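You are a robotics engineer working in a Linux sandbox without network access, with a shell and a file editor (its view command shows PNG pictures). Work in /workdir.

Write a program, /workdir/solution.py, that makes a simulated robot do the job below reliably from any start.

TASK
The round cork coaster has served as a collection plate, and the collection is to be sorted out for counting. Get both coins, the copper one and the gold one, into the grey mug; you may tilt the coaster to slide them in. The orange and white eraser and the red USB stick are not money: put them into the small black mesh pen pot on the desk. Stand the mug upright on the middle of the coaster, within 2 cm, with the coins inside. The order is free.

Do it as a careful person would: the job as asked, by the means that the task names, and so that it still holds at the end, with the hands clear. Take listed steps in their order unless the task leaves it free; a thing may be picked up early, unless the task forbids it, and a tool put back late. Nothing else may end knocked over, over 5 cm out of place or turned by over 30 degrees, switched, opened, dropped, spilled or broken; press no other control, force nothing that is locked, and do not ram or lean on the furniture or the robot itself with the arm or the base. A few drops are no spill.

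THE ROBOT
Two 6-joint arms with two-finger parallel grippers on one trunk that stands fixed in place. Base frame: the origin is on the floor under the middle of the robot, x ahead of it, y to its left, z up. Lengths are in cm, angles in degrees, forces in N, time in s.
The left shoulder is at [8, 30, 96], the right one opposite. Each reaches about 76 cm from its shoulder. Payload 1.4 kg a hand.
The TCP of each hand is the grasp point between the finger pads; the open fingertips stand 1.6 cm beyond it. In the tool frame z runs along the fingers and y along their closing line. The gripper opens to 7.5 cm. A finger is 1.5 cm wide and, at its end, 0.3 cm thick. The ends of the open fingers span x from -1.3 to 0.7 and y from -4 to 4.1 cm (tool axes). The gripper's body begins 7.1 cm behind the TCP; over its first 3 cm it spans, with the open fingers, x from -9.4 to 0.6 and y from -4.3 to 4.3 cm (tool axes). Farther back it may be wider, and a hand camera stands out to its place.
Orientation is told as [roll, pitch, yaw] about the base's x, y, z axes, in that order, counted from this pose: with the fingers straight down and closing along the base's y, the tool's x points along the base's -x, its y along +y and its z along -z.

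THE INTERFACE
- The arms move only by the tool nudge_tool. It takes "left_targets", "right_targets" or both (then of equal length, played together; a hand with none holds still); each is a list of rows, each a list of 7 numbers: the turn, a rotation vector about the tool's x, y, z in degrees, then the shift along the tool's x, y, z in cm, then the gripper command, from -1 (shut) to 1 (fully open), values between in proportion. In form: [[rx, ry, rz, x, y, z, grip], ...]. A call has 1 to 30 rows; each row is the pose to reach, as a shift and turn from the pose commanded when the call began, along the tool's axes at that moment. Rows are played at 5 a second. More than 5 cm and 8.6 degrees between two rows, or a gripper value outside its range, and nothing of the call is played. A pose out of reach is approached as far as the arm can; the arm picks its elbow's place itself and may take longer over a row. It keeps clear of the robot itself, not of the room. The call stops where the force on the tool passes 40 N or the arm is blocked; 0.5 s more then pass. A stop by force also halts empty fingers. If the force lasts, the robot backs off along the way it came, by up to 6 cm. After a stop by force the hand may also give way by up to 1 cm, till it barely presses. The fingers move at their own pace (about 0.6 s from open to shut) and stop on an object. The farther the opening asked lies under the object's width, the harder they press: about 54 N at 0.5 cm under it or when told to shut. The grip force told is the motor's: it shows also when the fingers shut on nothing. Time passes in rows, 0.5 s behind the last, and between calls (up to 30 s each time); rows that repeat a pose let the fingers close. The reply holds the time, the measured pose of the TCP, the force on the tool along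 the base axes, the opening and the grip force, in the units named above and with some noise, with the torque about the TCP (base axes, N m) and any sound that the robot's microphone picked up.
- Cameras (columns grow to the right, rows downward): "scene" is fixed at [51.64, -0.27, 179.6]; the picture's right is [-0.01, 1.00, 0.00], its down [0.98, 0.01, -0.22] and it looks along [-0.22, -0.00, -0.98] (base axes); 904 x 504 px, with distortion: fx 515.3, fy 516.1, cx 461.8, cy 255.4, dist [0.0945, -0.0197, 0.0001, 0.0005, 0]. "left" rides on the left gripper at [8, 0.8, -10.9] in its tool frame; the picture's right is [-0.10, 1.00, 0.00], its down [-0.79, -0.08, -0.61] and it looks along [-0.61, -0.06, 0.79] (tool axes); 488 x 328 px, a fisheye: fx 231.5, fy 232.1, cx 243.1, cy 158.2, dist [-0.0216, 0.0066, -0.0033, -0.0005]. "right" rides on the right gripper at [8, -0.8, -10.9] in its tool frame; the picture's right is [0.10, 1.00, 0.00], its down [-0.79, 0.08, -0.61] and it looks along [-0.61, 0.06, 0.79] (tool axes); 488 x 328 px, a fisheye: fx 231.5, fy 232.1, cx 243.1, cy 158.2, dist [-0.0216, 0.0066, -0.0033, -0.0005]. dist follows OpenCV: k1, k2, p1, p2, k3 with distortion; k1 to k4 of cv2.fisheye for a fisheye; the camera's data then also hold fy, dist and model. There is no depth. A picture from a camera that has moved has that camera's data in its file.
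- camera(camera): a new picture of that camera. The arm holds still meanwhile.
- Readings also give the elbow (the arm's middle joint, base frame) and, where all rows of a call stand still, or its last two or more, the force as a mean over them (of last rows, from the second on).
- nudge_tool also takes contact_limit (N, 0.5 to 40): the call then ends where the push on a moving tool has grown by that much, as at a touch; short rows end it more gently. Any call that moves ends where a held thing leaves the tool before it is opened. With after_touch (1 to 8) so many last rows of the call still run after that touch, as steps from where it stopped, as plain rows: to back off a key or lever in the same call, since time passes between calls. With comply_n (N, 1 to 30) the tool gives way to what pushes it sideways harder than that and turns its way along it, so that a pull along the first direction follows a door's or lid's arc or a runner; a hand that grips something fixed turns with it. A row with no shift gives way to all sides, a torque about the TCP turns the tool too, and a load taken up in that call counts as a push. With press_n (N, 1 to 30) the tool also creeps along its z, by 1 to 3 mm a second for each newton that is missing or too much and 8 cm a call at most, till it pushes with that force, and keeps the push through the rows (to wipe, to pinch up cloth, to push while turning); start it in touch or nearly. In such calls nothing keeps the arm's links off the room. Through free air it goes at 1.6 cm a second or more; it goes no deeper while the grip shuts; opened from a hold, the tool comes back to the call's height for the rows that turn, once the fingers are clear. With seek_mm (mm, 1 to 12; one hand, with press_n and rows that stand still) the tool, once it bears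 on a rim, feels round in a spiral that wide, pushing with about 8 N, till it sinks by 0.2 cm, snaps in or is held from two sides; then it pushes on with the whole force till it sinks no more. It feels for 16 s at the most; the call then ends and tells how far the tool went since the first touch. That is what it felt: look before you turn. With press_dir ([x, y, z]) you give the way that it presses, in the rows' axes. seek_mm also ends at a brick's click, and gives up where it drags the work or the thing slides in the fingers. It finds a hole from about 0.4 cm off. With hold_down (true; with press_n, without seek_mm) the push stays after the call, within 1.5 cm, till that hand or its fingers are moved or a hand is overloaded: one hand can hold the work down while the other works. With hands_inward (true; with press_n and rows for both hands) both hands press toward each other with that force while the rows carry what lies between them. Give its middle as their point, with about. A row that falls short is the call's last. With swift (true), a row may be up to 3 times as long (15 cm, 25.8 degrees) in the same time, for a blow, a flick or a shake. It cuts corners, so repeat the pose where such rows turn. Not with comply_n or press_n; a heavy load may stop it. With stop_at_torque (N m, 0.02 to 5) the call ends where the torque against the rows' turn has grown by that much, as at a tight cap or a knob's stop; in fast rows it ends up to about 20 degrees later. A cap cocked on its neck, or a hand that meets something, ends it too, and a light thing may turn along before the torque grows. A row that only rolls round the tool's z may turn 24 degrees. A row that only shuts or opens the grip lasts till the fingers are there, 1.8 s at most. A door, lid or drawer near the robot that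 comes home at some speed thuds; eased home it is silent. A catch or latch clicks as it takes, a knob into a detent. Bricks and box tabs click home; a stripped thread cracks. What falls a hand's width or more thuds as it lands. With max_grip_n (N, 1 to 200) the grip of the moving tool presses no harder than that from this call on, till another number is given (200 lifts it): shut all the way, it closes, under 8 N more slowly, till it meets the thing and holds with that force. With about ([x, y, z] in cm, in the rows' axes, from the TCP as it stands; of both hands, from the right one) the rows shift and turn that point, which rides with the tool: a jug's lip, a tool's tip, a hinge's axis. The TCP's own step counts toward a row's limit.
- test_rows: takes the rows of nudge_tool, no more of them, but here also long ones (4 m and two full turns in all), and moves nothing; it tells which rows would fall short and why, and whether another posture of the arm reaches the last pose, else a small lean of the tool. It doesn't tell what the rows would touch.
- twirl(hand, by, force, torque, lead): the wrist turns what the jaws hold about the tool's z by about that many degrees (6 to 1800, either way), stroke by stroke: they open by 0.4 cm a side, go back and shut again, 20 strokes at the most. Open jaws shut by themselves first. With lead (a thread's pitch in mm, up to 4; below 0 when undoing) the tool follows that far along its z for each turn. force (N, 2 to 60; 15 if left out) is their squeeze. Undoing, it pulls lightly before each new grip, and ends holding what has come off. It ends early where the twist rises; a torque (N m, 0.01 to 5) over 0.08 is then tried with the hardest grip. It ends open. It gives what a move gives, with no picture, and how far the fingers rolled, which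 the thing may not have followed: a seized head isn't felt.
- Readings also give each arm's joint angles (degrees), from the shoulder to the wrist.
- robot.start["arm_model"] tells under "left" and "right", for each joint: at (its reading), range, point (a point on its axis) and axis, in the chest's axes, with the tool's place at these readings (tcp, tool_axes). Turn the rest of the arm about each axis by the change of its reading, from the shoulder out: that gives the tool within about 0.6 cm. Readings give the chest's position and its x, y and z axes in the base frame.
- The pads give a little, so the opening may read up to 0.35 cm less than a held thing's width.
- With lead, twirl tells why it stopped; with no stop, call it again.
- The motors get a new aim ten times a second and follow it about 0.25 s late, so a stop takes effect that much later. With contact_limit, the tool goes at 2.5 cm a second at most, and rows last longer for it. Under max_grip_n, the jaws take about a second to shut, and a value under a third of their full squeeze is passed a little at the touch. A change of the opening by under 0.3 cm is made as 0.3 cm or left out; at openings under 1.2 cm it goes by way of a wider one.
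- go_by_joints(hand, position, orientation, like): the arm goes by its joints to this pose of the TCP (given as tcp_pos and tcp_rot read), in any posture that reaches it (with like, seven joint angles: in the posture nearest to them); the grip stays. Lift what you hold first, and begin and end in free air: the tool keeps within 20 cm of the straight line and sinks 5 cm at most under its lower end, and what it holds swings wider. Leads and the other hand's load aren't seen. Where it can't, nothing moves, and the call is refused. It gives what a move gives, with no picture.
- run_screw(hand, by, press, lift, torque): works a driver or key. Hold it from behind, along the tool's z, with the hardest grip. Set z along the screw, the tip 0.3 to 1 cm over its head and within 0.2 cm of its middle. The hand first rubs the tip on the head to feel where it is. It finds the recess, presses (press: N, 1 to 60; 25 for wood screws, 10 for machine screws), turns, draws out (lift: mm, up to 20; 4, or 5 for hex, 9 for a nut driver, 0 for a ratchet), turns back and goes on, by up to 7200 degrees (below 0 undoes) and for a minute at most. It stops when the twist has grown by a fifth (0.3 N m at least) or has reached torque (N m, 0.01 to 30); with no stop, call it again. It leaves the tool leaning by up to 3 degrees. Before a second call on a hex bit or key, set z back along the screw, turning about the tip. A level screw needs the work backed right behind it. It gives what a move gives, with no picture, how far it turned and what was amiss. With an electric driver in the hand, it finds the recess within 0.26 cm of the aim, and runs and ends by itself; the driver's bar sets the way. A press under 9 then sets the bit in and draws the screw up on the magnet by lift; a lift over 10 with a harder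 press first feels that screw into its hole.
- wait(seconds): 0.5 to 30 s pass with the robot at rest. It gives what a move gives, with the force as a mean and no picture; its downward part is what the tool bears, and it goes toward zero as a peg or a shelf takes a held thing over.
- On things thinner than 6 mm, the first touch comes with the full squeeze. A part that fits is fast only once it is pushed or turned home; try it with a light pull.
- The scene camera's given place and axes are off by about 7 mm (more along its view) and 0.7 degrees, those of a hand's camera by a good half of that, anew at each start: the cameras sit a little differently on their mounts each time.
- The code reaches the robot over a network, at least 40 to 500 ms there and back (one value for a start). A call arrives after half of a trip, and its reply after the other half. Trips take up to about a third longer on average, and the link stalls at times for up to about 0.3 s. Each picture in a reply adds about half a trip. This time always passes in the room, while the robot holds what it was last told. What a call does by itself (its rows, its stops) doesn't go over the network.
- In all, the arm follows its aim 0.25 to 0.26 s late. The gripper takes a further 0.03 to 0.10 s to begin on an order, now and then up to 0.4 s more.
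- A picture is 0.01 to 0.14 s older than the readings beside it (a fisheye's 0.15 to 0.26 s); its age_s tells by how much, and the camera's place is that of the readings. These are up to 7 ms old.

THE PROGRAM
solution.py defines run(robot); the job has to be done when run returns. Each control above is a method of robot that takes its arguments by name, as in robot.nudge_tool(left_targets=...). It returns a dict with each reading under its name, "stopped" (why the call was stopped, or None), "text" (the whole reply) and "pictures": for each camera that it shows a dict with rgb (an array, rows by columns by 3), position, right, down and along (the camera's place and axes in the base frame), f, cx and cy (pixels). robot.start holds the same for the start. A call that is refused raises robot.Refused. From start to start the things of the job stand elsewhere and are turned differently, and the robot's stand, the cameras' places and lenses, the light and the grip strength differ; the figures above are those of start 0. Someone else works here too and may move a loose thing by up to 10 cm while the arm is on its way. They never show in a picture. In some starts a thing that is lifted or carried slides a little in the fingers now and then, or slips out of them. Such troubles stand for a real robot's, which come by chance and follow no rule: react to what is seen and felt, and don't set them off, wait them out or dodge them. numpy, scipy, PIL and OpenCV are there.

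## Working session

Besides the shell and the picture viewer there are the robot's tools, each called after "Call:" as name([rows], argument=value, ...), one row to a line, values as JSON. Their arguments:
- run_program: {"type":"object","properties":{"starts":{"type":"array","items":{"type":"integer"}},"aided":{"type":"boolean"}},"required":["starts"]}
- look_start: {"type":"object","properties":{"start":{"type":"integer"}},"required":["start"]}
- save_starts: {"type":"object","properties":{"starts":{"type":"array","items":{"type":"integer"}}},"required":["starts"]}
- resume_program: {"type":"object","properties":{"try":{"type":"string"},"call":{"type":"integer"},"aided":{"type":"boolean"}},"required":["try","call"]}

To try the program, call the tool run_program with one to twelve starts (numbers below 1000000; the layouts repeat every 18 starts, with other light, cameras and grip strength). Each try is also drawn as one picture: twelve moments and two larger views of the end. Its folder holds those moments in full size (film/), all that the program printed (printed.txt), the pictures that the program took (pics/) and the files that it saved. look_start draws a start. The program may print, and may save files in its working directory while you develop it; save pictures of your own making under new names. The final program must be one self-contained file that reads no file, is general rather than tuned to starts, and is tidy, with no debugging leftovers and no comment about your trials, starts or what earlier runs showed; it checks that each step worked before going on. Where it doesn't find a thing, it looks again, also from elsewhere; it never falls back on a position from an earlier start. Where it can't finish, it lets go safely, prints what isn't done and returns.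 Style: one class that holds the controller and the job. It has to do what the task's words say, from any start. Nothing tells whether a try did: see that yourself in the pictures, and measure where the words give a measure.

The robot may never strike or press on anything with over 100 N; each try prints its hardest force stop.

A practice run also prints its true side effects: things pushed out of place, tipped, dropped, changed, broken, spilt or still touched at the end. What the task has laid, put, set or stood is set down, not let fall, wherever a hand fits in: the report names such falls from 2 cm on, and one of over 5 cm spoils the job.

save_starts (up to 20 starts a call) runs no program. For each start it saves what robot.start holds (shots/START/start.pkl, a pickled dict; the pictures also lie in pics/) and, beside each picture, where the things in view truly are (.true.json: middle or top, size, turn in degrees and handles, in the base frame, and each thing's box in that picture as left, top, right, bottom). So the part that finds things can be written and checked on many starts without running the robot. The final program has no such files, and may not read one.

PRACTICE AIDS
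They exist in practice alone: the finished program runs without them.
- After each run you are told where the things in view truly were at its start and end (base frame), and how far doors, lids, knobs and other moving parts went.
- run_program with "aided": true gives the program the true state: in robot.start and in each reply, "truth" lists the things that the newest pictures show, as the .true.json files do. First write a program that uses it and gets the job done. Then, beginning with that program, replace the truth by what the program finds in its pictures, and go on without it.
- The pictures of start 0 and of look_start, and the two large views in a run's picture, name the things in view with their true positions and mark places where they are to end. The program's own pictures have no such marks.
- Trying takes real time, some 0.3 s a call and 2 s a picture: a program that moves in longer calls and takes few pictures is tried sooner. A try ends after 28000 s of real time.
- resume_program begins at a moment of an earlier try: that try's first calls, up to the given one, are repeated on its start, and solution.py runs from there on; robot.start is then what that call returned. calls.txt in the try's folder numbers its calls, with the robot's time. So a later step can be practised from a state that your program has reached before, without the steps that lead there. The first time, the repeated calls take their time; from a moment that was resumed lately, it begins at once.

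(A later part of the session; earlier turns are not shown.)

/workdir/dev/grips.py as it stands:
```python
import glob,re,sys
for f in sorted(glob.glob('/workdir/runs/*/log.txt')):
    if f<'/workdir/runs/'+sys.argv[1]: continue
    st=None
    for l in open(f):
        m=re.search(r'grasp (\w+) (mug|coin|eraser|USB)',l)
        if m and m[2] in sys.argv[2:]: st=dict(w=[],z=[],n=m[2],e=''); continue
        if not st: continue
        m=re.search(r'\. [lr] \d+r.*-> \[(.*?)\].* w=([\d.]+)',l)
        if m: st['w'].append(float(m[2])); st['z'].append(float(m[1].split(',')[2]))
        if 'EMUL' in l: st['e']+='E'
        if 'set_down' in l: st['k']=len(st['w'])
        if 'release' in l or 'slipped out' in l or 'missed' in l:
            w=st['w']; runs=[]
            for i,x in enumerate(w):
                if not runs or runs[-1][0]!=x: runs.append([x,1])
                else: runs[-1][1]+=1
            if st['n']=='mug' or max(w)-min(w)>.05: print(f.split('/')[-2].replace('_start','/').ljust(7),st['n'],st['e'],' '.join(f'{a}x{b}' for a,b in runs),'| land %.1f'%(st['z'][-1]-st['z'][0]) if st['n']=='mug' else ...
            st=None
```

Call:
run_program(starts=[54,63,64,65,66,67,68,69,70,71])

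```text
start 54: the program ran to its end; ended at 325 s after 216 calls; force stops 0; side effects: none; picture: runs/020_start54/film.png
truly, at the start (base frame, cm): coin middle [26.4, 18.8, 75.7], turned 102.0 degrees; mug middle [39.4, -7.4, 79.7], turned -45.0 degrees; coin middle [25.5, 22.7, 75.7], turned 102.0 degrees; eraser middle [58.2, -8.7, 75.6], turned -150.0 degrees; pen pot middle [58.1, -23.3, 79.9], turned -119.0 degrees; red usb stick middle [45.9, -15.6, 75.4], turned 143.0 degrees; coaster top [25.5, 20.6, 75.6], turned 102.0 degrees; buckle watch strap middle [39.2, 27.7, 75.2], turned to 0.9 degrees (shut -20.0, open 75.0); smart watch middle [43.1, 24.0, 75.5], turned 47.0 degrees; blue phone middle [29.5, 37.3, 75.4], turned 56.0 degrees; long watch strap middle [47.9, 19.6, 75.2], turned to 0.8 degrees (shut -20.0, open 75.0); pen middle [44.8, 16.5, 75.5], turned -43.0 degrees; phone charging disc middle [56.0, 42.6, 88.1], turned to -0.0 degrees (shut 0.0, open 73.0); coaster middle [25.5, 20.6, 75.3], turned 102.0 degrees; control key middle [57.0, 22.0, 77.6], slid to -0.0 (shut 0.0, open 0.4); shift key middle [59.1, 22.6, 77.6], slid to -0.0 (shut 0.0, open 0.4)
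truly, at the end (base frame, cm): coin middle [25.1, 22.1, 76.4], turned 96.0 degrees; mug middle [26.5, 20.3, 80.3], turned -49.0 degrees; coin middle [25.5, 21.8, 76.6], turned 101.0 degrees; eraser middle [57.8, -22.8, 76.0], turned 40.0 degrees; pen pot middle [57.9, -23.3, 79.9], turned -119.0 degrees; red usb stick middle [58.6, -22.3, 77.0], turned -105.0 degrees; coaster top [25.3, 20.6, 75.6], turned 102.0 degrees; buckle watch strap middle [39.2, 27.7, 75.2], turned to 0.9 degrees (shut -20.0, open 75.0); smart watch middle [43.1, 24.0, 75.5], turned 47.0 degrees; blue phone middle [29.5, 37.3, 75.4], turned 56.0 degrees; long watch strap middle [47.9, 19.6, 75.2], turned to 0.8 degrees (shut -20.0, open 75.0); pen middle [44.8, 16.5, 75.5], turned -43.0 degrees; coaster middle [25.3, 20.6, 75.3], turned 102.0 degrees; control key middle [57.0, 22.0, 77.6], slid to -0.0 (shut 0.0, open 0.4); shift key middle [59.1, 22.6, 77.6], slid to -0.0 (shut 0.0, open 0.4); caps lock key middle [60.1, 24.2, 77.7], slid to -0.0 (shut 0.0, open 0.4)
truly, parts that move: buckle watch strap turns from -20 (shut) to 75 (open) degrees: 0.9 at the start, 0.9 to 0.9 on the way, 0.9 at the end; long watch strap turns from -20 (shut) to 75 (open) degrees: 0.8 at the start, 0.8 to 0.8 on the way, 0.8 at the end; phone charging disc turns from 0 (shut) to 73 (open) degrees: -0 at the start, -0 to -0 on the way, -0 at the end; control key slides from 0 (shut) to 4 (open) mm: -0 at the start, -0 to -0 on the way, -0 at the end; shift key slides from 0 (shut) to 4 (open) mm: -0 at the start, -0 to -0 on the way, -0 at the end; system key slides from 0 (shut) to 4 (open) mm: -0 at the start, -0 to -0 on the way, -0 at the end; earbud case lid turns from 0 (shut) to 105 (open) degrees: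 -0 at the start, -0 to -0 on the way, -0 at the end; alt key slides from 0 (shut) to 4 (open) mm: -0 at the start, -0 to -0 on the way, -0 at the end
The job is done.
calls 216, clock 323, cpu 11

start 63: the program ran to its end; ended at 278 s after 233 calls; force stops 0; side effects: none; picture: runs/020_start63/film.png
truly, at the start (base frame, cm): coin middle [22.0, -7.5, 75.7], turned -1.0 degrees; mug middle [35.4, -28.2, 79.7], turned -90.0 degrees; coin middle [26.0, -7.5, 75.7], turned -1.0 degrees; eraser middle [38.1, -58.9, 75.6], turned -88.0 degrees; pen pot middle [30.9, -50.2, 79.9], turned -92.0 degrees; red usb stick middle [21.5, -48.5, 75.4], turned 98.0 degrees; coaster top [24.0, -7.0, 75.6], turned -1.0 degrees; desk lamp middle [39.6, 39.2, 95.5], turned 85.0 degrees; pen middle [43.3, -25.0, 75.5], turned -88.0 degrees; earbud case lid middle [45.5, -40.0, 77.1], turned to -0.0 degrees (shut 0.0, open 105.0); long watch strap middle [47.7, -25.0, 75.2], turned to 0.8 degrees (shut -20.0, open 75.0); earbud case middle [45.5, -40.0, 75.8], turned -98.0 degrees; smart watch middle [47.5, -18.5, 75.5], turned 2.0 degrees; control key middle [55.9, -29.8, 77.6], slid to -0.0 (shut 0.0, open 0.4); system key middle [55.8, -32.1, 77.6], slid to -0.0 (shut 0.0, open 0.4); alt key middle [55.7, -34.5, 77.6], slid to -0.0 (shut 0.0, open 0.4)
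truly, at the end (base frame, cm): coin middle [28.1, -7.5, 76.4], turned 152.0 degrees; mug middle [26.1, -8.9, 80.3], turned -95.0 degrees; coin middle [25.6, -8.1, 76.4], turned -56.0 degrees; eraser middle [31.0, -50.2, 76.0], turned 67.0 degrees; pen pot middle [30.9, -50.2, 79.9], turned -91.0 degrees; red usb stick middle [29.1, -49.3, 76.3], turned -25.0 degrees; coaster top [25.9, -7.3, 75.6], turned -1.0 degrees; desk lamp middle [39.6, 39.2, 95.5], turned 85.0 degrees; pen middle [43.3, -25.0, 75.5], turned -88.0 degrees; earbud case lid middle [45.5, -40.0, 77.1], turned to -0.0 degrees (shut 0.0, open 105.0); long watch strap middle [47.7, -25.0, 75.2], turned to 0.8 degrees (shut -20.0, open 75.0); earbud case middle [45.5, -40.0, 75.8], turned -98.0 degrees; smart watch middle [47.5, -18.5, 75.5], turned 2.0 degrees; control key middle [55.9, -29.8, 77.6], slid to -0.0 (shut 0.0, open 0.4); system key middle [55.8, -32.1, 77.6], slid to -0.0 (shut 0.0, open 0.4); alt key middle [55.7, -34.5, 77.6], slid to -0.0 (shut 0.0, open 0.4)
truly, parts that move: earbud case lid turns from 0 (shut) to 105 (open) degrees: -0 at the start, -0 to -0 on the way, -0 at the end; long watch strap turns from -20 (shut) to 75 (open) degrees: 0.8 at the start, 0.8 to 0.8 on the way, 0.8 at the end; control key slides from 0 (shut) to 4 (open) mm: -0 at the start, -0 to -0 on the way, -0 at the end; system key slides from 0 (shut) to 4 (open) mm: -0 at the start, -0 to -0 on the way, -0 at the end; alt key slides from 0 (shut) to 4 (open) mm: -0 at the start, -0 to -0 on the way, -0 at the end; buckle watch strap turns from -20 (shut) to 75 (open) degrees: 0.9 at the start, 0.9 to 0.9 on the way, 0.9 at the end; desk lamp switch slides from 0 (shut) to 2 (open) mm: -0 at the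 start, -0 to -0 on the way, -0 at the end; second control key slides from 0 (shut) to 4 (open) mm: -0 at the start, -0 to -0 on the way, -0 at the end
The job is done.
calls 233, clock 277, cpu 12

start 64: the program ran to its end; ended at 267 s after 205 calls; force stops 0; side effects: none; picture: runs/020_start64/film.png
truly, at the start (base frame, cm): coin middle [26.6, 14.0, 75.7], turned 6.0 degrees; mug middle [43.3, -1.4, 79.7], turned -45.0 degrees; coin middle [30.6, 14.4, 75.7], turned 6.0 degrees; eraser middle [60.3, -3.6, 75.6], turned 135.0 degrees; pen pot middle [53.2, -21.8, 79.9], turned 125.0 degrees; red usb stick middle [45.9, -15.6, 75.4], turned 143.0 degrees; coaster top [28.6, 14.7, 75.6], turned 6.0 degrees; buckle watch strap middle [39.2, 27.7, 75.2], turned to 0.9 degrees (shut -20.0, open 75.0); smart watch middle [43.1, 24.0, 75.5], turned 47.0 degrees; blue phone middle [29.5, 37.3, 75.4], turned 56.0 degrees; long watch strap middle [47.9, 19.6, 75.2], turned to 0.8 degrees (shut -20.0, open 75.0); pen middle [44.8, 16.5, 75.5], turned -43.0 degrees; phone charging disc middle [56.0, 42.6, 88.1], turned to -0.0 degrees (shut 0.0, open 73.0); control key middle [57.0, 22.0, 77.6], slid to -0.0 (shut 0.0, open 0.4); coaster middle [28.6, 14.7, 75.3], turned 6.0 degrees; shift key middle [59.1, 22.6, 77.6], slid to -0.0 (shut 0.0, open 0.4)
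truly, at the end (base frame, cm): coin middle [28.1, 14.7, 76.6], turned -21.0 degrees; mug middle [29.7, 13.4, 80.3], turned -46.0 degrees; eraser middle [53.2, -21.9, 76.0], turned -178.0 degrees; pen pot middle [53.4, -21.8, 79.9], turned 125.0 degrees; red usb stick middle [54.1, -21.5, 77.0], turned -95.0 degrees; coaster top [28.7, 14.3, 75.6], turned 6.0 degrees; buckle watch strap middle [39.2, 27.7, 75.2], turned to 0.9 degrees (shut -20.0, open 75.0); smart watch middle [43.1, 24.0, 75.5], turned 47.0 degrees; blue phone middle [29.5, 37.3, 75.4], turned 56.0 degrees; long watch strap middle [47.9, 19.6, 75.2], turned to 0.8 degrees (shut -20.0, open 75.0); pen middle [44.8, 16.5, 75.5], turned -43.0 degrees; phone charging disc middle [56.0, 42.6, 88.1], turned to -0.0 degrees (shut 0.0, open 73.0); control key middle [57.0, 22.0, 77.6], slid to -0.0 (shut 0.0, open 0.4); coaster middle [28.7, 14.3, 75.3], turned 6.0 degrees; shift key middle [59.1, 22.6, 77.6], slid to -0.0 (shut 0.0, open 0.4); caps lock key middle [60.1, 24.2, 77.7], slid to -0.0 (shut 0.0, open 0.4)
truly, parts that move: buckle watch strap turns from -20 (shut) to 75 (open) degrees: 0.9 at the start, 0.9 to 0.9 on the way, 0.9 at the end; long watch strap turns from -20 (shut) to 75 (open) degrees: 0.8 at the start, 0.8 to 0.8 on the way, 0.8 at the end; phone charging disc turns from 0 (shut) to 73 (open) degrees: -0 at the start, -0 to -0 on the way, -0 at the end; control key slides from 0 (shut) to 4 (open) mm: -0 at the start, -0 to -0 on the way, -0 at the end; shift key slides from 0 (shut) to 4 (open) mm: -0 at the start, -0 to -0 on the way, -0 at the end; earbud case lid turns from 0 (shut) to 105 (open) degrees: -0 at the start, -0 to -0 on the way, -0 at the end; system key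 slides from 0 (shut) to 4 (open) mm: -0 at the start, -0 to -0 on the way, -0 at the end; caps lock key slides from 0 (shut) to 4 (open) mm: -0 at the start, -0 to -0 on the way, -0 at the end
The job is done.
calls 205, clock 266, cpu 11

start 65: the program ran to its end; ended at 321 s after 246 calls; force stops 0; side effects: none; picture: runs/020_start65/film.png
truly, at the start (base frame, cm): coin middle [25.2, 25.8, 75.7], turned -124.0 degrees; mug middle [37.8, 7.1, 79.7], turned -45.0 degrees; coin middle [23.0, 22.4, 75.7], turned -124.0 degrees; eraser middle [52.7, 2.5, 75.6], turned 159.0 degrees; pen pot middle [56.7, -11.3, 79.9], turned 162.0 degrees; red usb stick middle [42.4, -12.0, 75.4], turned 143.0 degrees; coaster top [24.5, 23.8, 75.6], turned -124.0 degrees; smart watch middle [39.6, 27.6, 75.5], turned 47.0 degrees; buckle watch strap middle [35.7, 31.2, 75.2], turned to 0.9 degrees (shut -20.0, open 75.0); long watch strap middle [44.3, 23.2, 75.2], turned to 0.8 degrees (shut -20.0, open 75.0); pen middle [41.2, 20.0, 75.5], turned -43.0 degrees; control key middle [53.5, 25.5, 77.6], slid to -0.0 (shut 0.0, open 0.4); shift key middle [55.5, 26.1, 77.6], slid to -0.0 (shut 0.0, open 0.4); system key middle [55.1, 23.8, 77.6], slid to -0.0 (shut 0.0, open 0.4); caps lock key middle [56.6, 27.8, 77.7], slid to -0.0 (shut 0.0, open 0.4); phone charging disc middle [52.4, 46.1, 88.1], turned to -0.0 degrees (shut 0.0, open 73.0)
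truly, at the end (base frame, cm): coin middle [24.1, 24.3, 76.4], turned 150.0 degrees; mug middle [24.6, 22.7, 80.3], turned -93.0 degrees; coin middle [26.1, 25.5, 76.4], turned 62.0 degrees; eraser middle [56.7, -11.5, 76.0], turned -156.0 degrees; pen pot middle [56.7, -11.3, 79.9], turned 162.0 degrees; red usb stick middle [57.6, -10.4, 77.0], turned -60.0 degrees; smart watch middle [39.6, 27.6, 75.5], turned 47.0 degrees; buckle watch strap middle [35.7, 31.2, 75.2], turned to 0.9 degrees (shut -20.0, open 75.0); long watch strap middle [44.3, 23.2, 75.2], turned to 0.8 degrees (shut -20.0, open 75.0); pen middle [41.2, 20.0, 75.5], turned -43.0 degrees; control key middle [53.5, 25.5, 77.6], slid to -0.0 (shut 0.0, open 0.4); shift key middle [55.5, 26.1, 77.6], slid to -0.0 (shut 0.0, open 0.4); system key middle [55.1, 23.8, 77.6], slid to -0.0 (shut 0.0, open 0.4); caps lock key middle [56.6, 27.8, 77.7], slid to -0.0 (shut 0.0, open 0.4); phone charging disc middle [52.4, 46.1, 88.1], turned to -0.0 degrees (shut 0.0, open 73.0); tab key middle [57.8, 29.2, 77.8], slid to -0.0 (shut 0.0, open 0.4)
truly, parts that move: buckle watch strap turns from -20 (shut) to 75 (open) degrees: 0.9 at the start, 0.9 to 0.9 on the way, 0.9 at the end; long watch strap turns from -20 (shut) to 75 (open) degrees: 0.8 at the start, 0.8 to 0.8 on the way, 0.8 at the end; control key slides from 0 (shut) to 4 (open) mm: -0 at the start, -0 to -0 on the way, -0 at the end; shift key slides from 0 (shut) to 4 (open) mm: -0 at the start, -0 to -0 on the way, -0 at the end; system key slides from 0 (shut) to 4 (open) mm: -0 at the start, -0 to -0 on the way, -0 at the end; caps lock key slides from 0 (shut) to 4 (open) mm: -0 at the start, -0 to -0 on the way, -0 at the end; phone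 charging disc turns from 0 (shut) to 73 (open) degrees: -0 at the start, -0 to -0 on the way, -0 at the end; earbud case lid turns from 0 (shut) to 105 (open) degrees: -0 at the start, -0 to -0 on the way, -0 at the end
The job is done.
calls 246, clock 320, cpu 14

start 66: the program ran to its end; ended at 367 s after 285 calls; force stops 0; side effects: none; picture: runs/020_start66/film.png
truly, at the start (base frame, cm): coin middle [35.2, 5.6, 75.7], turned 141.0 degrees; mug middle [47.6, 0.4, 79.7], turned -45.0 degrees; coin middle [32.1, 8.2, 75.7], turned 141.0 degrees; eraser middle [51.8, -10.2, 75.6], turned 94.0 degrees; pen pot middle [61.4, -14.4, 79.9], turned -51.0 degrees; red usb stick middle [42.4, -12.0, 75.4], turned 143.0 degrees; coaster top [33.4, 6.5, 75.6], turned 141.0 degrees; smart watch middle [39.6, 27.6, 75.5], turned 47.0 degrees; buckle watch strap middle [35.7, 31.2, 75.2], turned to 0.9 degrees (shut -20.0, open 75.0); long watch strap middle [44.3, 23.2, 75.2], turned to 0.8 degrees (shut -20.0, open 75.0); pen middle [41.2, 20.0, 75.5], turned -43.0 degrees; control key middle [53.5, 25.5, 77.6], slid to -0.0 (shut 0.0, open 0.4); shift key middle [55.5, 26.1, 77.6], slid to -0.0 (shut 0.0, open 0.4); system key middle [55.1, 23.8, 77.6], slid to -0.0 (shut 0.0, open 0.4); caps lock key middle [56.6, 27.8, 77.7], slid to -0.0 (shut 0.0, open 0.4); phone charging disc middle [52.4, 46.1, 88.1], turned to -0.0 degrees (shut 0.0, open 73.0)
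truly, at the end (base frame, cm): coin middle [33.3, 6.2, 76.6], turned 59.0 degrees; mug middle [34.3, 4.7, 80.3], turned -64.0 degrees; eraser middle [61.2, -14.5, 76.0], turned 68.0 degrees; pen pot middle [61.3, -14.5, 79.9], turned -53.0 degrees; red usb stick middle [60.1, -12.8, 76.7], turned -22.0 degrees; coaster top [32.5, 6.7, 75.6], turned 143.0 degrees; smart watch middle [39.6, 27.6, 75.5], turned 47.0 degrees; buckle watch strap middle [35.7, 31.2, 75.2], turned to 0.9 degrees (shut -20.0, open 75.0); long watch strap middle [44.3, 23.2, 75.2], turned to 0.8 degrees (shut -20.0, open 75.0); pen middle [41.2, 20.0, 75.5], turned -43.0 degrees; control key middle [53.5, 25.5, 77.6], slid to -0.0 (shut 0.0, open 0.4); shift key middle [55.5, 26.1, 77.6], slid to -0.0 (shut 0.0, open 0.4); system key middle [55.1, 23.8, 77.6], slid to -0.0 (shut 0.0, open 0.4); caps lock key middle [56.6, 27.8, 77.7], slid to -0.0 (shut 0.0, open 0.4); phone charging disc middle [52.4, 46.1, 88.1], turned to -0.0 degrees (shut 0.0, open 73.0); tab key middle [57.8, 29.2, 77.8], slid to -0.0 (shut 0.0, open 0.4)
truly, parts that move: buckle watch strap turns from -20 (shut) to 75 (open) degrees: 0.9 at the start, 0.9 to 0.9 on the way, 0.9 at the end; long watch strap turns from -20 (shut) to 75 (open) degrees: 0.8 at the start, 0.8 to 0.8 on the way, 0.8 at the end; control key slides from 0 (shut) to 4 (open) mm: -0 at the start, -0 to -0 on the way, -0 at the end; shift key slides from 0 (shut) to 4 (open) mm: -0 at the start, -0 to -0 on the way, -0 at the end; system key slides from 0 (shut) to 4 (open) mm: -0 at the start, -0 to -0 on the way, -0 at the end; caps lock key slides from 0 (shut) to 4 (open) mm: -0 at the start, -0 to -0 on the way, -0 at the end; phone charging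 disc turns from 0 (shut) to 73 (open) degrees: -0 at the start, -0 to -0 on the way, -0 at the end; earbud case lid turns from 0 (shut) to 105 (open) degrees: -0 at the start, -0 to -0 on the way, -0 at the end
The job is done.
calls 285, clock 366, cpu 16

start 67: the program ran to its end; ended at 306 s after 246 calls; force stops 0; side effects: none; picture: runs/020_start67/film.png
truly, at the start (base frame, cm): coin middle [27.7, 11.9, 75.7], turned -172.0 degrees; mug middle [36.9, -5.5, 79.7], turned -45.0 degrees; coin middle [23.8, 11.3, 75.7], turned -172.0 degrees; eraser middle [51.9, 0.6, 75.6], turned 110.0 degrees; pen pot middle [61.4, -12.7, 79.9], turned -133.0 degrees; red usb stick middle [45.9, -15.6, 75.4], turned 143.0 degrees; coaster top [25.8, 11.1, 75.6], turned -172.0 degrees; buckle watch strap middle [39.2, 27.7, 75.2], turned to 0.9 degrees (shut -20.0, open 75.0); smart watch middle [43.1, 24.0, 75.5], turned 47.0 degrees; blue phone middle [29.5, 37.3, 75.4], turned 56.0 degrees; long watch strap middle [47.9, 19.6, 75.2], turned to 0.8 degrees (shut -20.0, open 75.0); pen middle [44.8, 16.5, 75.5], turned -43.0 degrees; phone charging disc middle [56.0, 42.6, 88.1], turned to -0.0 degrees (shut 0.0, open 73.0); control key middle [57.0, 22.0, 77.6], slid to -0.0 (shut 0.0, open 0.4); shift key middle [59.1, 22.6, 77.6], slid to -0.0 (shut 0.0, open 0.4); caps lock key middle [60.1, 24.2, 77.7], slid to -0.0 (shut 0.0, open 0.4)
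truly, at the end (base frame, cm): mug middle [26.0, 10.1, 80.3], turned -74.0 degrees; coin middle [25.6, 12.2, 76.6], turned 154.0 degrees; eraser middle [61.1, -12.5, 76.0], turned -132.0 degrees; pen pot middle [61.4, -12.8, 79.9], turned -133.0 degrees; red usb stick middle [61.7, -12.1, 77.0], turned 151.0 degrees; buckle watch strap middle [39.2, 27.7, 75.2], turned to 0.9 degrees (shut -20.0, open 75.0); smart watch middle [43.1, 24.0, 75.5], turned 47.0 degrees; blue phone middle [29.5, 37.3, 75.4], turned 56.0 degrees; long watch strap middle [47.9, 19.6, 75.2], turned to 0.8 degrees (shut -20.0, open 75.0); pen middle [44.8, 16.5, 75.5], turned -43.0 degrees; phone charging disc middle [56.0, 42.6, 88.1], turned to -0.0 degrees (shut 0.0, open 73.0); control key middle [57.0, 22.0, 77.6], slid to -0.0 (shut 0.0, open 0.4); shift key middle [59.1, 22.6, 77.6], slid to -0.0 (shut 0.0, open 0.4); caps lock key middle [60.1, 24.2, 77.7], slid to -0.0 (shut 0.0, open 0.4); system key middle [58.6, 20.2, 77.6], slid to -0.0 (shut 0.0, open 0.4); tab key middle [61.4, 25.7, 77.8], slid to -0.0 (shut 0.0, open 0.4)
truly, parts that move: buckle watch strap turns from -20 (shut) to 75 (open) degrees: 0.9 at the start, 0.9 to 0.9 on the way, 0.9 at the end; long watch strap turns from -20 (shut) to 75 (open) degrees: 0.8 at the start, 0.8 to 0.8 on the way, 0.8 at the end; phone charging disc turns from 0 (shut) to 73 (open) degrees: -0 at the start, -0 to -0 on the way, -0 at the end; control key slides from 0 (shut) to 4 (open) mm: -0 at the start, -0 to -0 on the way, -0 at the end; shift key slides from 0 (shut) to 4 (open) mm: -0 at the start, -0 to -0 on the way, -0 at the end; caps lock key slides from 0 (shut) to 4 (open) mm: -0 at the start, -0 to -0 on the way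, -0 at the end; earbud case lid turns from 0 (shut) to 105 (open) degrees: -0 at the start, -0 to -0 on the way, -0 at the end; alt key slides from 0 (shut) to 4 (open) mm: -0 at the start, -0 to -0 on the way, -0 at the end
The job is done.
calls 246, clock 306, cpu 14

start 68: the program ran to its end; ended at 299 s after 240 calls; force stops 0; side effects: none; picture: runs/020_start68/film.png
truly, at the start (base frame, cm): coin middle [23.5, 12.1, 75.7], turned -155.0 degrees; mug middle [40.4, -3.5, 79.7], turned -45.0 degrees; coin middle [19.8, 10.4, 75.7], turned -155.0 degrees; eraser middle [54.8, 1.9, 75.6], turned -55.0 degrees; pen pot middle [63.2, -25.6, 79.9], turned 110.0 degrees; red usb stick middle [49.4, -19.1, 75.4], turned 143.0 degrees; coaster top [21.8, 10.8, 75.6], turned -155.0 degrees; buckle watch strap middle [42.8, 24.1, 75.2], turned to 0.9 degrees (shut -20.0, open 75.0); blue phone middle [33.0, 33.7, 75.4], turned 56.0 degrees; smart watch middle [46.7, 20.5, 75.5], turned 47.0 degrees; phone charging disc middle [59.5, 39.0, 88.1], turned to -0.0 degrees (shut 0.0, open 73.0); long watch strap middle [51.4, 16.1, 75.2], turned to 0.8 degrees (shut -20.0, open 75.0); pen middle [48.3, 12.9, 75.5], turned -43.0 degrees; control key middle [60.5, 18.5, 77.6], slid to -0.0 (shut 0.0, open 0.4); charging stand middle [62.4, 38.2, 81.7], turned -34.0 degrees; shift key middle [62.6, 19.1, 77.6], slid to -0.0 (shut 0.0, open 0.4)
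truly, at the end (base frame, cm): coin middle [23.3, 12.2, 76.4], turned -146.0 degrees; mug middle [24.0, 10.7, 80.3], turned -44.0 degrees; coin middle [22.7, 12.8, 76.6], turned -151.0 degrees; eraser middle [63.3, -26.1, 76.0], turned -119.0 degrees; pen pot middle [63.4, -25.8, 79.9], turned 109.0 degrees; red usb stick middle [62.5, -26.1, 77.0], turned -43.0 degrees; coaster top [23.4, 11.4, 75.6], turned -156.0 degrees; buckle watch strap middle [42.8, 24.1, 75.2], turned to 0.9 degrees (shut -20.0, open 75.0); blue phone middle [33.0, 33.7, 75.4], turned 56.0 degrees; smart watch middle [46.7, 20.5, 75.5], turned 47.0 degrees; phone charging disc middle [59.5, 39.0, 88.1], turned to -0.0 degrees (shut 0.0, open 73.0); long watch strap middle [51.4, 16.1, 75.2], turned to 0.8 degrees (shut -20.0, open 75.0); pen middle [48.3, 12.9, 75.5], turned -43.0 degrees; control key middle [60.5, 18.5, 77.6], slid to -0.0 (shut 0.0, open 0.4); charging stand middle [62.4, 38.2, 81.7], turned -34.0 degrees; shift key middle [62.6, 19.1, 77.6], slid to -0.0 (shut 0.0, open 0.4)
truly, parts that move: buckle watch strap turns from -20 (shut) to 75 (open) degrees: 0.9 at the start, 0.9 to 0.9 on the way, 0.9 at the end; phone charging disc turns from 0 (shut) to 73 (open) degrees: -0 at the start, -0 to -0 on the way, -0 at the end; long watch strap turns from -20 (shut) to 75 (open) degrees: 0.8 at the start, 0.8 to 0.8 on the way, 0.8 at the end; control key slides from 0 (shut) to 4 (open) mm: -0 at the start, -0 to -0 on the way, -0 at the end; shift key slides from 0 (shut) to 4 (open) mm: -0 at the start, -0 to -0 on the way, -0 at the end; earbud case lid turns from 0 (shut) to 105 (open) degrees: -0 at the start, -0 to -0 on the way, -0 at the end; system key slides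 from 0 (shut) to 4 (open) mm: -0 at the start, -0 to -0 on the way, -0 at the end; alt key slides from 0 (shut) to 4 (open) mm: -0 at the start, -0 to -0 on the way, -0 at the end
The job is done.
calls 240, clock 298, cpu 12

start 69: the program ran to its end; ended at 398 s after 308 calls; force stops 0; side effects: none; picture: runs/020_start69/film.png
truly, at the start (base frame, cm): coin middle [26.1, -2.0, 75.7], turned -50.0 degrees; mug middle [39.9, 0.5, 79.7], turned -45.0 degrees; coin middle [28.7, -5.0, 75.7], turned -50.0 degrees; eraser middle [52.0, -6.4, 75.6], turned -89.0 degrees; pen pot middle [53.2, -24.5, 79.9], turned 95.0 degrees; red usb stick middle [42.4, -19.1, 75.4], turned 143.0 degrees; coaster top [27.8, -3.2, 75.6], turned -50.0 degrees; buckle watch strap middle [35.7, 24.1, 75.2], turned to 0.9 degrees (shut -20.0, open 75.0); smart watch middle [39.6, 20.5, 75.5], turned 47.0 degrees; blue phone middle [26.0, 33.7, 75.4], turned 56.0 degrees; long watch strap middle [44.3, 16.1, 75.2], turned to 0.8 degrees (shut -20.0, open 75.0); control key middle [53.5, 18.5, 77.6], slid to -0.0 (shut 0.0, open 0.4); pen middle [41.2, 12.9, 75.5], turned -43.0 degrees; charging stand middle [55.3, 38.2, 81.7], turned -34.0 degrees; shift key middle [55.5, 19.1, 77.6], slid to -0.0 (shut 0.0, open 0.4); caps lock key middle [56.6, 20.7, 77.7], slid to -0.0 (shut 0.0, open 0.4)
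truly, at the end (base frame, cm): coin middle [26.7, -1.1, 76.6], turned 134.0 degrees; mug middle [27.5, -4.1, 80.3], turned -95.0 degrees; coin middle [27.7, -2.4, 76.4], turned -64.0 degrees; eraser middle [53.4, -24.7, 76.0], turned -106.0 degrees; pen pot middle [53.3, -24.4, 79.9], turned 95.0 degrees; red usb stick middle [54.2, -23.3, 77.0], turned 167.0 degrees; coaster top [27.3, -2.5, 75.6], turned -48.0 degrees; buckle watch strap middle [35.7, 24.1, 75.2], turned to 0.9 degrees (shut -20.0, open 75.0); smart watch middle [39.6, 20.5, 75.5], turned 47.0 degrees; blue phone middle [26.0, 33.7, 75.4], turned 56.0 degrees; long watch strap middle [44.3, 16.1, 75.2], turned to 0.8 degrees (shut -20.0, open 75.0); control key middle [53.5, 18.5, 77.6], slid to -0.0 (shut 0.0, open 0.4); pen middle [41.2, 12.9, 75.5], turned -43.0 degrees; charging stand middle [55.3, 38.2, 81.7], turned -34.0 degrees; shift key middle [55.5, 19.1, 77.6], slid to -0.0 (shut 0.0, open 0.4); caps lock key middle [56.6, 20.7, 77.7], slid to -0.0 (shut 0.0, open 0.4)
truly, parts that move: buckle watch strap turns from -20 (shut) to 75 (open) degrees: 0.9 at the start, 0.9 to 0.9 on the way, 0.9 at the end; long watch strap turns from -20 (shut) to 75 (open) degrees: 0.8 at the start, 0.8 to 0.8 on the way, 0.8 at the end; control key slides from 0 (shut) to 4 (open) mm: -0 at the start, -0 to -0 on the way, -0 at the end; shift key slides from 0 (shut) to 4 (open) mm: -0 at the start, -0 to -0 on the way, -0 at the end; caps lock key slides from 0 (shut) to 4 (open) mm: -0 at the start, -0 to -0 on the way, -0 at the end; earbud case lid turns from 0 (shut) to 105 (open) degrees: -0 at the start, -0 to -0 on the way, -0 at the end; phone charging disc turns from 0 (shut) to 73 (open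) degrees: -0 at the start, -0 to -0 on the way, -0 at the end; system key slides from 0 (shut) to 4 (open) mm: -0 at the start, -0 to -0 on the way, -0 at the end
The job is done.
calls 308, clock 398, cpu 19

start 70: the program ran to its end; ended at 256 s after 212 calls; force stops 0; side effects: none; picture: runs/020_start70/film.png
truly, at the start (base frame, cm): coin middle [26.9, 8.5, 75.7], turned 106.0 degrees; mug middle [39.1, -3.6, 79.7], turned -45.0 degrees; coin middle [25.7, 12.3, 75.7], turned 106.0 degrees; eraser middle [54.3, -7.2, 75.6], turned -52.0 degrees; pen pot middle [57.3, -18.8, 79.9], turned -88.0 degrees; red usb stick middle [42.4, -19.1, 75.4], turned 143.0 degrees; coaster top [25.8, 10.3, 75.6], turned 106.0 degrees; buckle watch strap middle [35.7, 24.1, 75.2], turned to 0.9 degrees (shut -20.0, open 75.0); smart watch middle [39.6, 20.5, 75.5], turned 47.0 degrees; blue phone middle [26.0, 33.7, 75.4], turned 56.0 degrees; long watch strap middle [44.3, 16.1, 75.2], turned to 0.8 degrees (shut -20.0, open 75.0); control key middle [53.5, 18.5, 77.6], slid to -0.0 (shut 0.0, open 0.4); pen middle [41.2, 12.9, 75.5], turned -43.0 degrees; charging stand middle [55.3, 38.2, 81.7], turned -34.0 degrees; shift key middle [55.5, 19.1, 77.6], slid to -0.0 (shut 0.0, open 0.4); caps lock key middle [56.6, 20.7, 77.7], slid to -0.0 (shut 0.0, open 0.4)
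truly, at the end (base frame, cm): coin middle [25.6, 11.1, 76.4], turned 100.0 degrees; mug middle [26.7, 9.7, 80.3], turned -52.0 degrees; coin middle [24.8, 13.0, 76.5], turned -68.0 degrees; eraser middle [57.7, -16.6, 78.5], turned -39.0 degrees; pen pot middle [57.3, -18.7, 79.9], turned -87.0 degrees; red usb stick middle [58.1, -19.4, 75.8], turned -20.0 degrees; coaster top [25.4, 9.9, 75.6], turned 106.0 degrees; phone charging disc middle [52.4, 39.0, 88.1], turned to -0.0 degrees (shut 0.0, open 73.0); buckle watch strap middle [35.7, 24.1, 75.2], turned to 0.9 degrees (shut -20.0, open 75.0); smart watch middle [39.6, 20.5, 75.5], turned 47.0 degrees; long watch strap middle [44.3, 16.1, 75.2], turned to 0.8 degrees (shut -20.0, open 75.0); control key middle [53.5, 18.5, 77.6], slid to -0.0 (shut 0.0, open 0.4); pen middle [41.2, 12.9, 75.5], turned -43.0 degrees; charging stand middle [55.3, 38.2, 81.7], turned -34.0 degrees; shift key middle [55.5, 19.1, 77.6], slid to -0.0 (shut 0.0, open 0.4); caps lock key middle [56.6, 20.7, 77.7], slid to -0.0 (shut 0.0, open 0.4)
truly, parts that move: buckle watch strap turns from -20 (shut) to 75 (open) degrees: 0.9 at the start, 0.9 to 0.9 on the way, 0.9 at the end; long watch strap turns from -20 (shut) to 75 (open) degrees: 0.8 at the start, 0.8 to 0.8 on the way, 0.8 at the end; control key slides from 0 (shut) to 4 (open) mm: -0 at the start, -0 to -0 on the way, -0 at the end; shift key slides from 0 (shut) to 4 (open) mm: -0 at the start, -0 to -0 on the way, -0 at the end; caps lock key slides from 0 (shut) to 4 (open) mm: -0 at the start, -0 to -0 on the way, -0 at the end; earbud case lid turns from 0 (shut) to 105 (open) degrees: -0 at the start, -0 to -0 on the way, -0 at the end; phone charging disc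 turns from 0 (shut) to 73 (open) degrees: -0 at the start, -0 to -0 on the way, -0 at the end; space bar slides from 0 (shut) to 4 (open) mm: -0 at the start, -0 to -0 on the way, -0 at the end
The job is done.
calls 212, clock 255, cpu 11

start 71: the program ran to its end; ended at 294 s after 237 calls; force stops 0; side effects: none; picture: runs/020_start71/film.png
truly, at the start (base frame, cm): coin middle [33.3, 18.9, 75.7], turned -148.0 degrees; mug middle [40.2, -3.4, 79.7], turned -45.0 degrees; coin middle [29.9, 16.8, 75.7], turned -148.0 degrees; eraser middle [61.2, -6.7, 75.6], turned -45.0 degrees; pen pot middle [62.9, -21.8, 79.9], turned 176.0 degrees; red usb stick middle [49.4, -19.1, 75.4], turned 143.0 degrees; coaster top [31.8, 17.4, 75.6], turned -148.0 degrees; buckle watch strap middle [42.8, 24.1, 75.2], turned to 0.9 degrees (shut -20.0, open 75.0); blue phone middle [33.0, 33.7, 75.4], turned 56.0 degrees; smart watch middle [46.7, 20.5, 75.5], turned 47.0 degrees; coaster middle [31.8, 17.4, 75.3], turned -148.0 degrees; phone charging disc middle [59.5, 39.0, 88.1], turned to -0.0 degrees (shut 0.0, open 73.0); long watch strap middle [51.4, 16.1, 75.2], turned to 0.8 degrees (shut -20.0, open 75.0); pen middle [48.3, 12.9, 75.5], turned -43.0 degrees; control key middle [60.5, 18.5, 77.6], slid to -0.0 (shut 0.0, open 0.4); charging stand middle [62.4, 38.2, 81.7], turned -34.0 degrees
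truly, at the end (base frame, cm): coin middle [30.9, 15.7, 76.6], turned 178.0 degrees; mug middle [32.5, 15.3, 80.3], turned -52.0 degrees; coin middle [31.4, 15.5, 76.4], turned -157.0 degrees; eraser middle [62.4, -20.5, 78.5], turned -166.0 degrees; pen pot middle [62.5, -21.9, 79.9], turned 178.0 degrees; red usb stick middle [62.1, -23.0, 75.8], turned 174.0 degrees; coaster top [31.4, 16.3, 75.6], turned -155.0 degrees; buckle watch strap middle [42.8, 24.1, 75.2], turned to 0.9 degrees (shut -20.0, open 75.0); blue phone middle [33.0, 33.7, 75.4], turned 56.0 degrees; smart watch middle [46.7, 20.5, 75.5], turned 47.0 degrees; coaster middle [31.4, 16.3, 75.3], turned -155.0 degrees; phone charging disc middle [59.5, 39.0, 88.1], turned to -0.0 degrees (shut 0.0, open 73.0); long watch strap middle [51.4, 16.1, 75.2], turned to 0.8 degrees (shut -20.0, open 75.0); pen middle [48.3, 12.9, 75.5], turned -43.0 degrees; control key middle [60.5, 18.5, 77.6], slid to -0.0 (shut 0.0, open 0.4); charging stand middle [62.4, 38.2, 81.7], turned -34.0 degrees
truly, parts that move: buckle watch strap turns from -20 (shut) to 75 (open) degrees: 0.9 at the start, 0.9 to 0.9 on the way, 0.9 at the end; phone charging disc turns from 0 (shut) to 73 (open) degrees: -0 at the start, -0 to -0 on the way, -0 at the end; long watch strap turns from -20 (shut) to 75 (open) degrees: 0.8 at the start, 0.8 to 0.8 on the way, 0.8 at the end; control key slides from 0 (shut) to 4 (open) mm: -0 at the start, -0 to -0 on the way, -0 at the end; earbud case lid turns from 0 (shut) to 105 (open) degrees: -0 at the start, -0 to -0 on the way, -0 at the end; system key slides from 0 (shut) to 4 (open) mm: -0 at the start, -0 to -0 on the way, -0 at the end; shift key slides from 0 (shut) to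 4 (open) mm: -0 at the start, -0 to -0 on the way, -0 at the end; second alt key slides from 0 (shut) to 4 (open) mm: -0 at the start, -0 to -0 on the way, -0 at the end
Setback: the mug slid in the fingers.
The job is done.
calls 237, clock 294, cpu 13
```

```bash
cd /workdir && python3 dev/mugs.py 020 | cut -c1-130; python3 dev/grips.py 020 mug; grep -h held_rim runs/020*/log.txt | sed 's/.*(mug, //' | tr '\n' ' ' | sed 's/(share,//g; s/[()]//g; s/, /,/g'; echo; ./lg 020_start66 95 230 | cut -c1-140
```

```text
020_start54  r err [ 0.4  0.6] dshift [ 0.0  0.9] aim [ 0.9  0.6] drift [ 0.1  0.0] after [ 0.6  0.7] resid [-0.5 -0.0] drot [ 0.0
020_start63  r err [ 0.5  0.6] dshift [ 1.0  1.4] aim [ 0.5  1.0] drift [ 0.2 -0.5] after [ 0.1  0.1] resid [-0.3  0.1] drot [ 0.0
020_start64  l err [ 0.4  0.2] dshift [ 0.0  0.0] aim [ 0.1  0.1] drift [ 0.2  0.1] after [ 0.0  0.0] resid [ 0.1  0.0] drot [-0.1
020_start65  l err [-0.5 -1.1] dshift [ 1.6  0.4] aim [-0.2 -0.5] drift [ 0.0 -0.6] after [ 0.0  0.2] resid [-0.3  0.0] drot [  7.
020_start65  l err [ 0.1 -0.4] dshift [ 0.0  0.0] aim [ 0.4 -0.0] drift [-0.1 -0.1] after [ 0.0 -0.1] resid [-0.3 -0.3] drot [ 0.2
020_start66  l err [ 0.7  0.9] dshift [ 0.0 -0.1] aim [ 0.8  0.4] drift [ 0.3  0.4] after [ 0.6  0.7] resid [-0.5  0.1] drot [-0.9
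020_start66  l err [ 0.2  0.3] dshift [ 0.0  0.0] aim [-0.3 -0.6] drift [ 0.6  0.5] after [ 0.5  0.4] resid [-0.0  0.3] drot [-0.8
020_start67  l err [ 0.4  0.6] dshift [ 0.3  0.3] aim [ 0.4  0.4] drift [ 0.0  0.0] after [-0.0 -0.1] resid [ 0.0  0.2] drot [-0.5
020_start67  l err [-0.3 -0.0] dshift [ 0.0  0.0] aim [-0.1 -0.2] drift [ 0.2  0.1] after [-0.1 -0.1] resid [-0.4  0.1] drot [ -0.
020_start68  l err [-0.1  0.2] dshift [-0.0  0.6] aim [-0.5  0.0] drift [ 0.3 -0.1] after [ 0.4 -0.0] resid [ 0.1  0.2] drot [ 0.8
020_start69  l err [ 0.8  0.5] dshift [ 0.4 -0.4] aim [ 0.5  0.0] drift [ 0.1  0.3] after [ 0.4  0.5] resid [ 0.2  0.1] drot [ 0.3
020_start69  l err [ 0.7  1.2] dshift [ 0.0  0.0] aim [ 0.2  0.4] drift [ 0.2  0.4] after [ 0.4  0.6] resid [ 0.4  0.4] drot [-1.4
020_start69  r err [-0.4 -0.5] dshift [ 0.0  0.0] aim [-0.1 -0.1] drift [-0.1 -0.4] after [ 0.1  0.1] resid [-0.2  0.1] drot [  1.
020_start69  l err [ 0.8  0.4] dshift [ 0.0  0.0] aim [-0.0  0.1] drift [ 0.7  0.2] after [ 0.7  0.2] resid [ 0.2  0.1] drot [  1.
020_start70  r err [ 0.4  0.8] dshift [ 0.1  0.0] aim [ 0.4  0.1] drift [ 0.5  0.4] after [-0.0  0.1] resid [-0.5  0.3] drot [-0.4
020_start71  l err [ 1.0  0.6] dshift [ 0.1 -0.3] aim [ 0.4  0.3] drift [ 0.5  0.2] after [ 0.6  0.3] resid [ 0.1  0.1] drot [-0.7
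[ 0.32  0.30  0.22  0.18  0.20  0.13  0.23  0.06  0.26  0.23] [ 0.43  0.55  0.43  0.44  0.39  0.37  0.22  0.34  0.26  0.27]
[-0.06  0.66  0.80  0.40 -0.09] 0.2349572724503583
[ 0.12  0.96  1.25  0.06  0.07] 0.12789177302081906
020/54  mug  0.56x13 0.52x7 | land 1.0
020/63  mug  0.55x16 | land 0.9
020/64  mug  0.6x14 | land 0.5
020/65  mug  0.61x20 | land -0.3
020/65  mug  0.58x9 | land -0.1
020/66  mug  0.6x16 | land 0.5
020/66  mug  0.58x11 | land 0.0
020/66  mug  0.6x10 | land 0.0
020/67  mug  0.63x11 0.59x4 | land 0.5
020/67  mug  0.59x13 | land 0.0
020/68  mug  0.62x17 | land 0.6
020/69  mug  0.58x16 | land 0.7
020/69  mug  0.59x9 | land 0.1
020/69  mug  0.59x13 | land 0.1
020/69  mug  0.54x12 | land 0.1
020/70  mug  0.56x18 | land 0.8
020/71  mug  0.61x5 0.58x14 | land 0.3
020/71  mug  0.58x5 0.83x1 0.5x2 | land 0.6
0.95, 0.63,[-1.4,-0.0,0.2]] 0.96, 0.66,[-1.0,-0.2,0.1]] 0.71, 0.64,[-0.7,-0.6,0.3]] 0.7, 0.64,[-0.6,-0.7,0.3]] 0.84, 0.44,[-1.4,-5.3,-1.2]] 0.81, 0.41,[-2.4,-5.3,-1.3]] 0.76, 0.6,[-0.3,-1.1,0.0]] 0.8, 0.43,[-0.1,-5.6,-1.1]] 1.08, 0.58,[1.6,-0.3,-0.1]] 1.12, 0.54,[1.2,-0.2,-0.1]] 1.11, 0.54,[1.5,-0.0,-0.1]] 0.76, 0.57,[3.0,-0.9,0.1]] 0.75, 0.58,[2.6,-0.8,0.0]] 0.78, 0.58,[2.2,-0.6,-0.1]] 0.7, 0.54,[2.3,-0.6,-0.1]] 0.67, 0.58,[2.1,-0.5,-0.1]] 0.61, 0.53,[1.9,-0.2,-0.1]] 0.83, 0.62,[-0.5,-1.1,0.2]] 1.02, 0.56,[1.3,0.6,0.1]] 0.97, 0.56,[1.1,0.3,-0.0]] 0.98, 0.51,[1.0,0.5,0.0]] 0.97, 0.51,[0.8,0.0,-0.1]] 0.98, 0.58,[0.6,-0.1,0.0]] 1.02, 0.57,[2.0,-0.7,0.0]] 1.09, 0.57,[1.1,-0.1,-0.1]] 1.09, 0.58,[1.3,-0.2,-0.0]] 1.11, 0.56,[1.4,-0.2,-0.0]] 1.12, 0.56,[1.1,-0.1,-0.1]] 0.91, 0.6,[0.5,1.0,0.4]] 0.9, 0.51,[2.6,-0.4,0.1]] 0.9, 0.53,[2.6,-0.3,0.1]] 0.89, 0.53,[2.3,-0.2,0.1]] 0.91, 0.53,[2.0,-0.1,0.0]] 1.1, 0.56,[0.6,0.4,0.0]] 1.13, 0.54,[0.8,0.4,0.0]] 1.12, 0.54,[0.7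,0.0,-0.1]] 1.12, 0.56,[1.0,0.1,0.0]] 1.07, 0.52,[1.4,-1.1,-0.1]] 0.99, 0.6,[-0.0,1.6,0.3]] 0.95, 0.53,[0.4,-0.1,0.2]] 0.95, 0.6,[-0.9,1.3,0.1]] 0.95, 0.63,[-0.7,1.1,0.0]] 0.93, 0.61,[-1.0,1.4,0.1]] 0.94, 0.61,[-1.0,1.2,0.1]] 1.11, 0.56,[1.6,-0.1,-0.1]] 1.09, 0.57,[1.8,-0.2,-0.1]] 1.1, 0.54,[1.7,0.2,-0.0]] 1.1, 0.54,[1.6,0.1,-0.0]] 
96 <scene> coaster: [33.6,6.2,75.6]  [(coaster,0.93)]
96 coin_on_desk (<scene>) 20
96 stray_coins <scene> => ()
96 place_mug
100 <left> mug: [46.2,1.8,84.5] 310.00 sh[-0.2,0.4,-0.4] [(mug,0.94),(share,0.83,[-0.6,0.1,-0.0])]
105 grasp left mug (0.10,1.50) 200 <(72,3)>
106 take_up left
112 carry left [31.9,10.3,85.5] y10/l22/r-0
115 held_rim <left> => [45.6,1.9,84.5]  [(mug,1.02),(share,0.56,[1.3,0.6,0.1])]
118 held_rim <left> => [45.4,2.0,84.5]  [(mug,0.97),(share,0.56,[1.1,0.3,-0.0])]
121 held_rim <left> => [45.6,2.0,84.5]  [(mug,0.98),(share,0.51,[1.0,0.5,0.0])]
125 held_rim <left> => [45.4,2.1,84.5]  [(mug,0.97),(share,0.51,[0.8,0.0,-0.1])]
125 <left> coaster: [33.6,6.2,75.6]  sh[-0.2,0.5,-0.5] [(coaster,0.75),(share,0.4,[0.1,-0.0,-0.0])]
127 set_down left 3.00
132 place_mug
135 <scene> mug: [34.0,5.9,85.1] 310.00 [(mug,0.86)]
139 <left> mug: [34.0,5.9,85.1] 310.00 sh[-0.4,0.6,-0.4] [(mug,0.95),(share,0.88,[-0.4,0.3,0.0])]
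144 grasp left mug (0.10,1.50) 200 <(72,3)>
145 take_up left
149 carry left [32.3,10.3,85.9] y4/l23/r-0
153 held_rim <left> => [33.5,6.0,85.1]  [(mug,0.98),(share,0.58,[0.6,-0.1,0.0])]
155 set_down left 3.00
160 place_mug
164 <scene> coaster: [32.8,6.8,75.6]  [(coaster,0.92)]
168 <left> mug: [34.0,5.9,85.1] 300.00 sh[-0.4,0.5,-0.4] [(mug,0.93),(share,0.86,[-0.3,0.1,-0.0])]
173 grasp left mug (0.10,1.50) 200 <(72,3)>
174 take_up left
178 carry left [31.6,11.0,85.5] y4/l23/r-0
181 held_rim <left> => [33.4,6.1,85.1]  [(mug,1.02),(share,0.57,[2.0,-0.7,0.0])]
183 set_down left 3.00
187 place_mug
191 <scene> mug: [33.5,6.5,85.1] 300.00 [(mug,0.89)]
191 stow eraser
192 <scene> eraser None: [51.4,-9.8,75.6] 93.00 [(0.38,[51.4,-9.8])]
196 <right> eraser: [51.4,-9.8,75.6] 93.00 sh[-0.2,0.2,-0.5] [(0.56,[52.6,-10.2])]
206 <right> eraser: [51.4,-9.8,75.6] 92.00 sh[-0.1,0.5,-0.5] [(0.48,[51.3,-10.1])]
207 straddle right eraser {[51.3,-9.9,76.9] width=2.20 right cost=0.68 y92/l4/r-6} f (1.00,1.10)
213 <right> eraser 4: [51.4,-9.8,75.6] 91.00 sh[-0.1,0.2,0.1] [(0.42,[51.4,-9.5])]
213 => None  [(high,-0.61,[-0.26,0.09])]
214 grasp right eraser (0.80,3.00) 25 <(12,3)>
217 drop_into right pen pot 0.90
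221 <right> pen pot: [61.0,-13.8,84.8]  sh[-0.3,0.4,-0.4] [(pen pot,0.58),(share,0.41,[0.4,0.7,-0.5])]
222 => None  [(0.55,[50.9,-9.9]),(0.6,[50.9,-9.9]),(0.63,[50.9,-9.9])]
227 stow eraser
```

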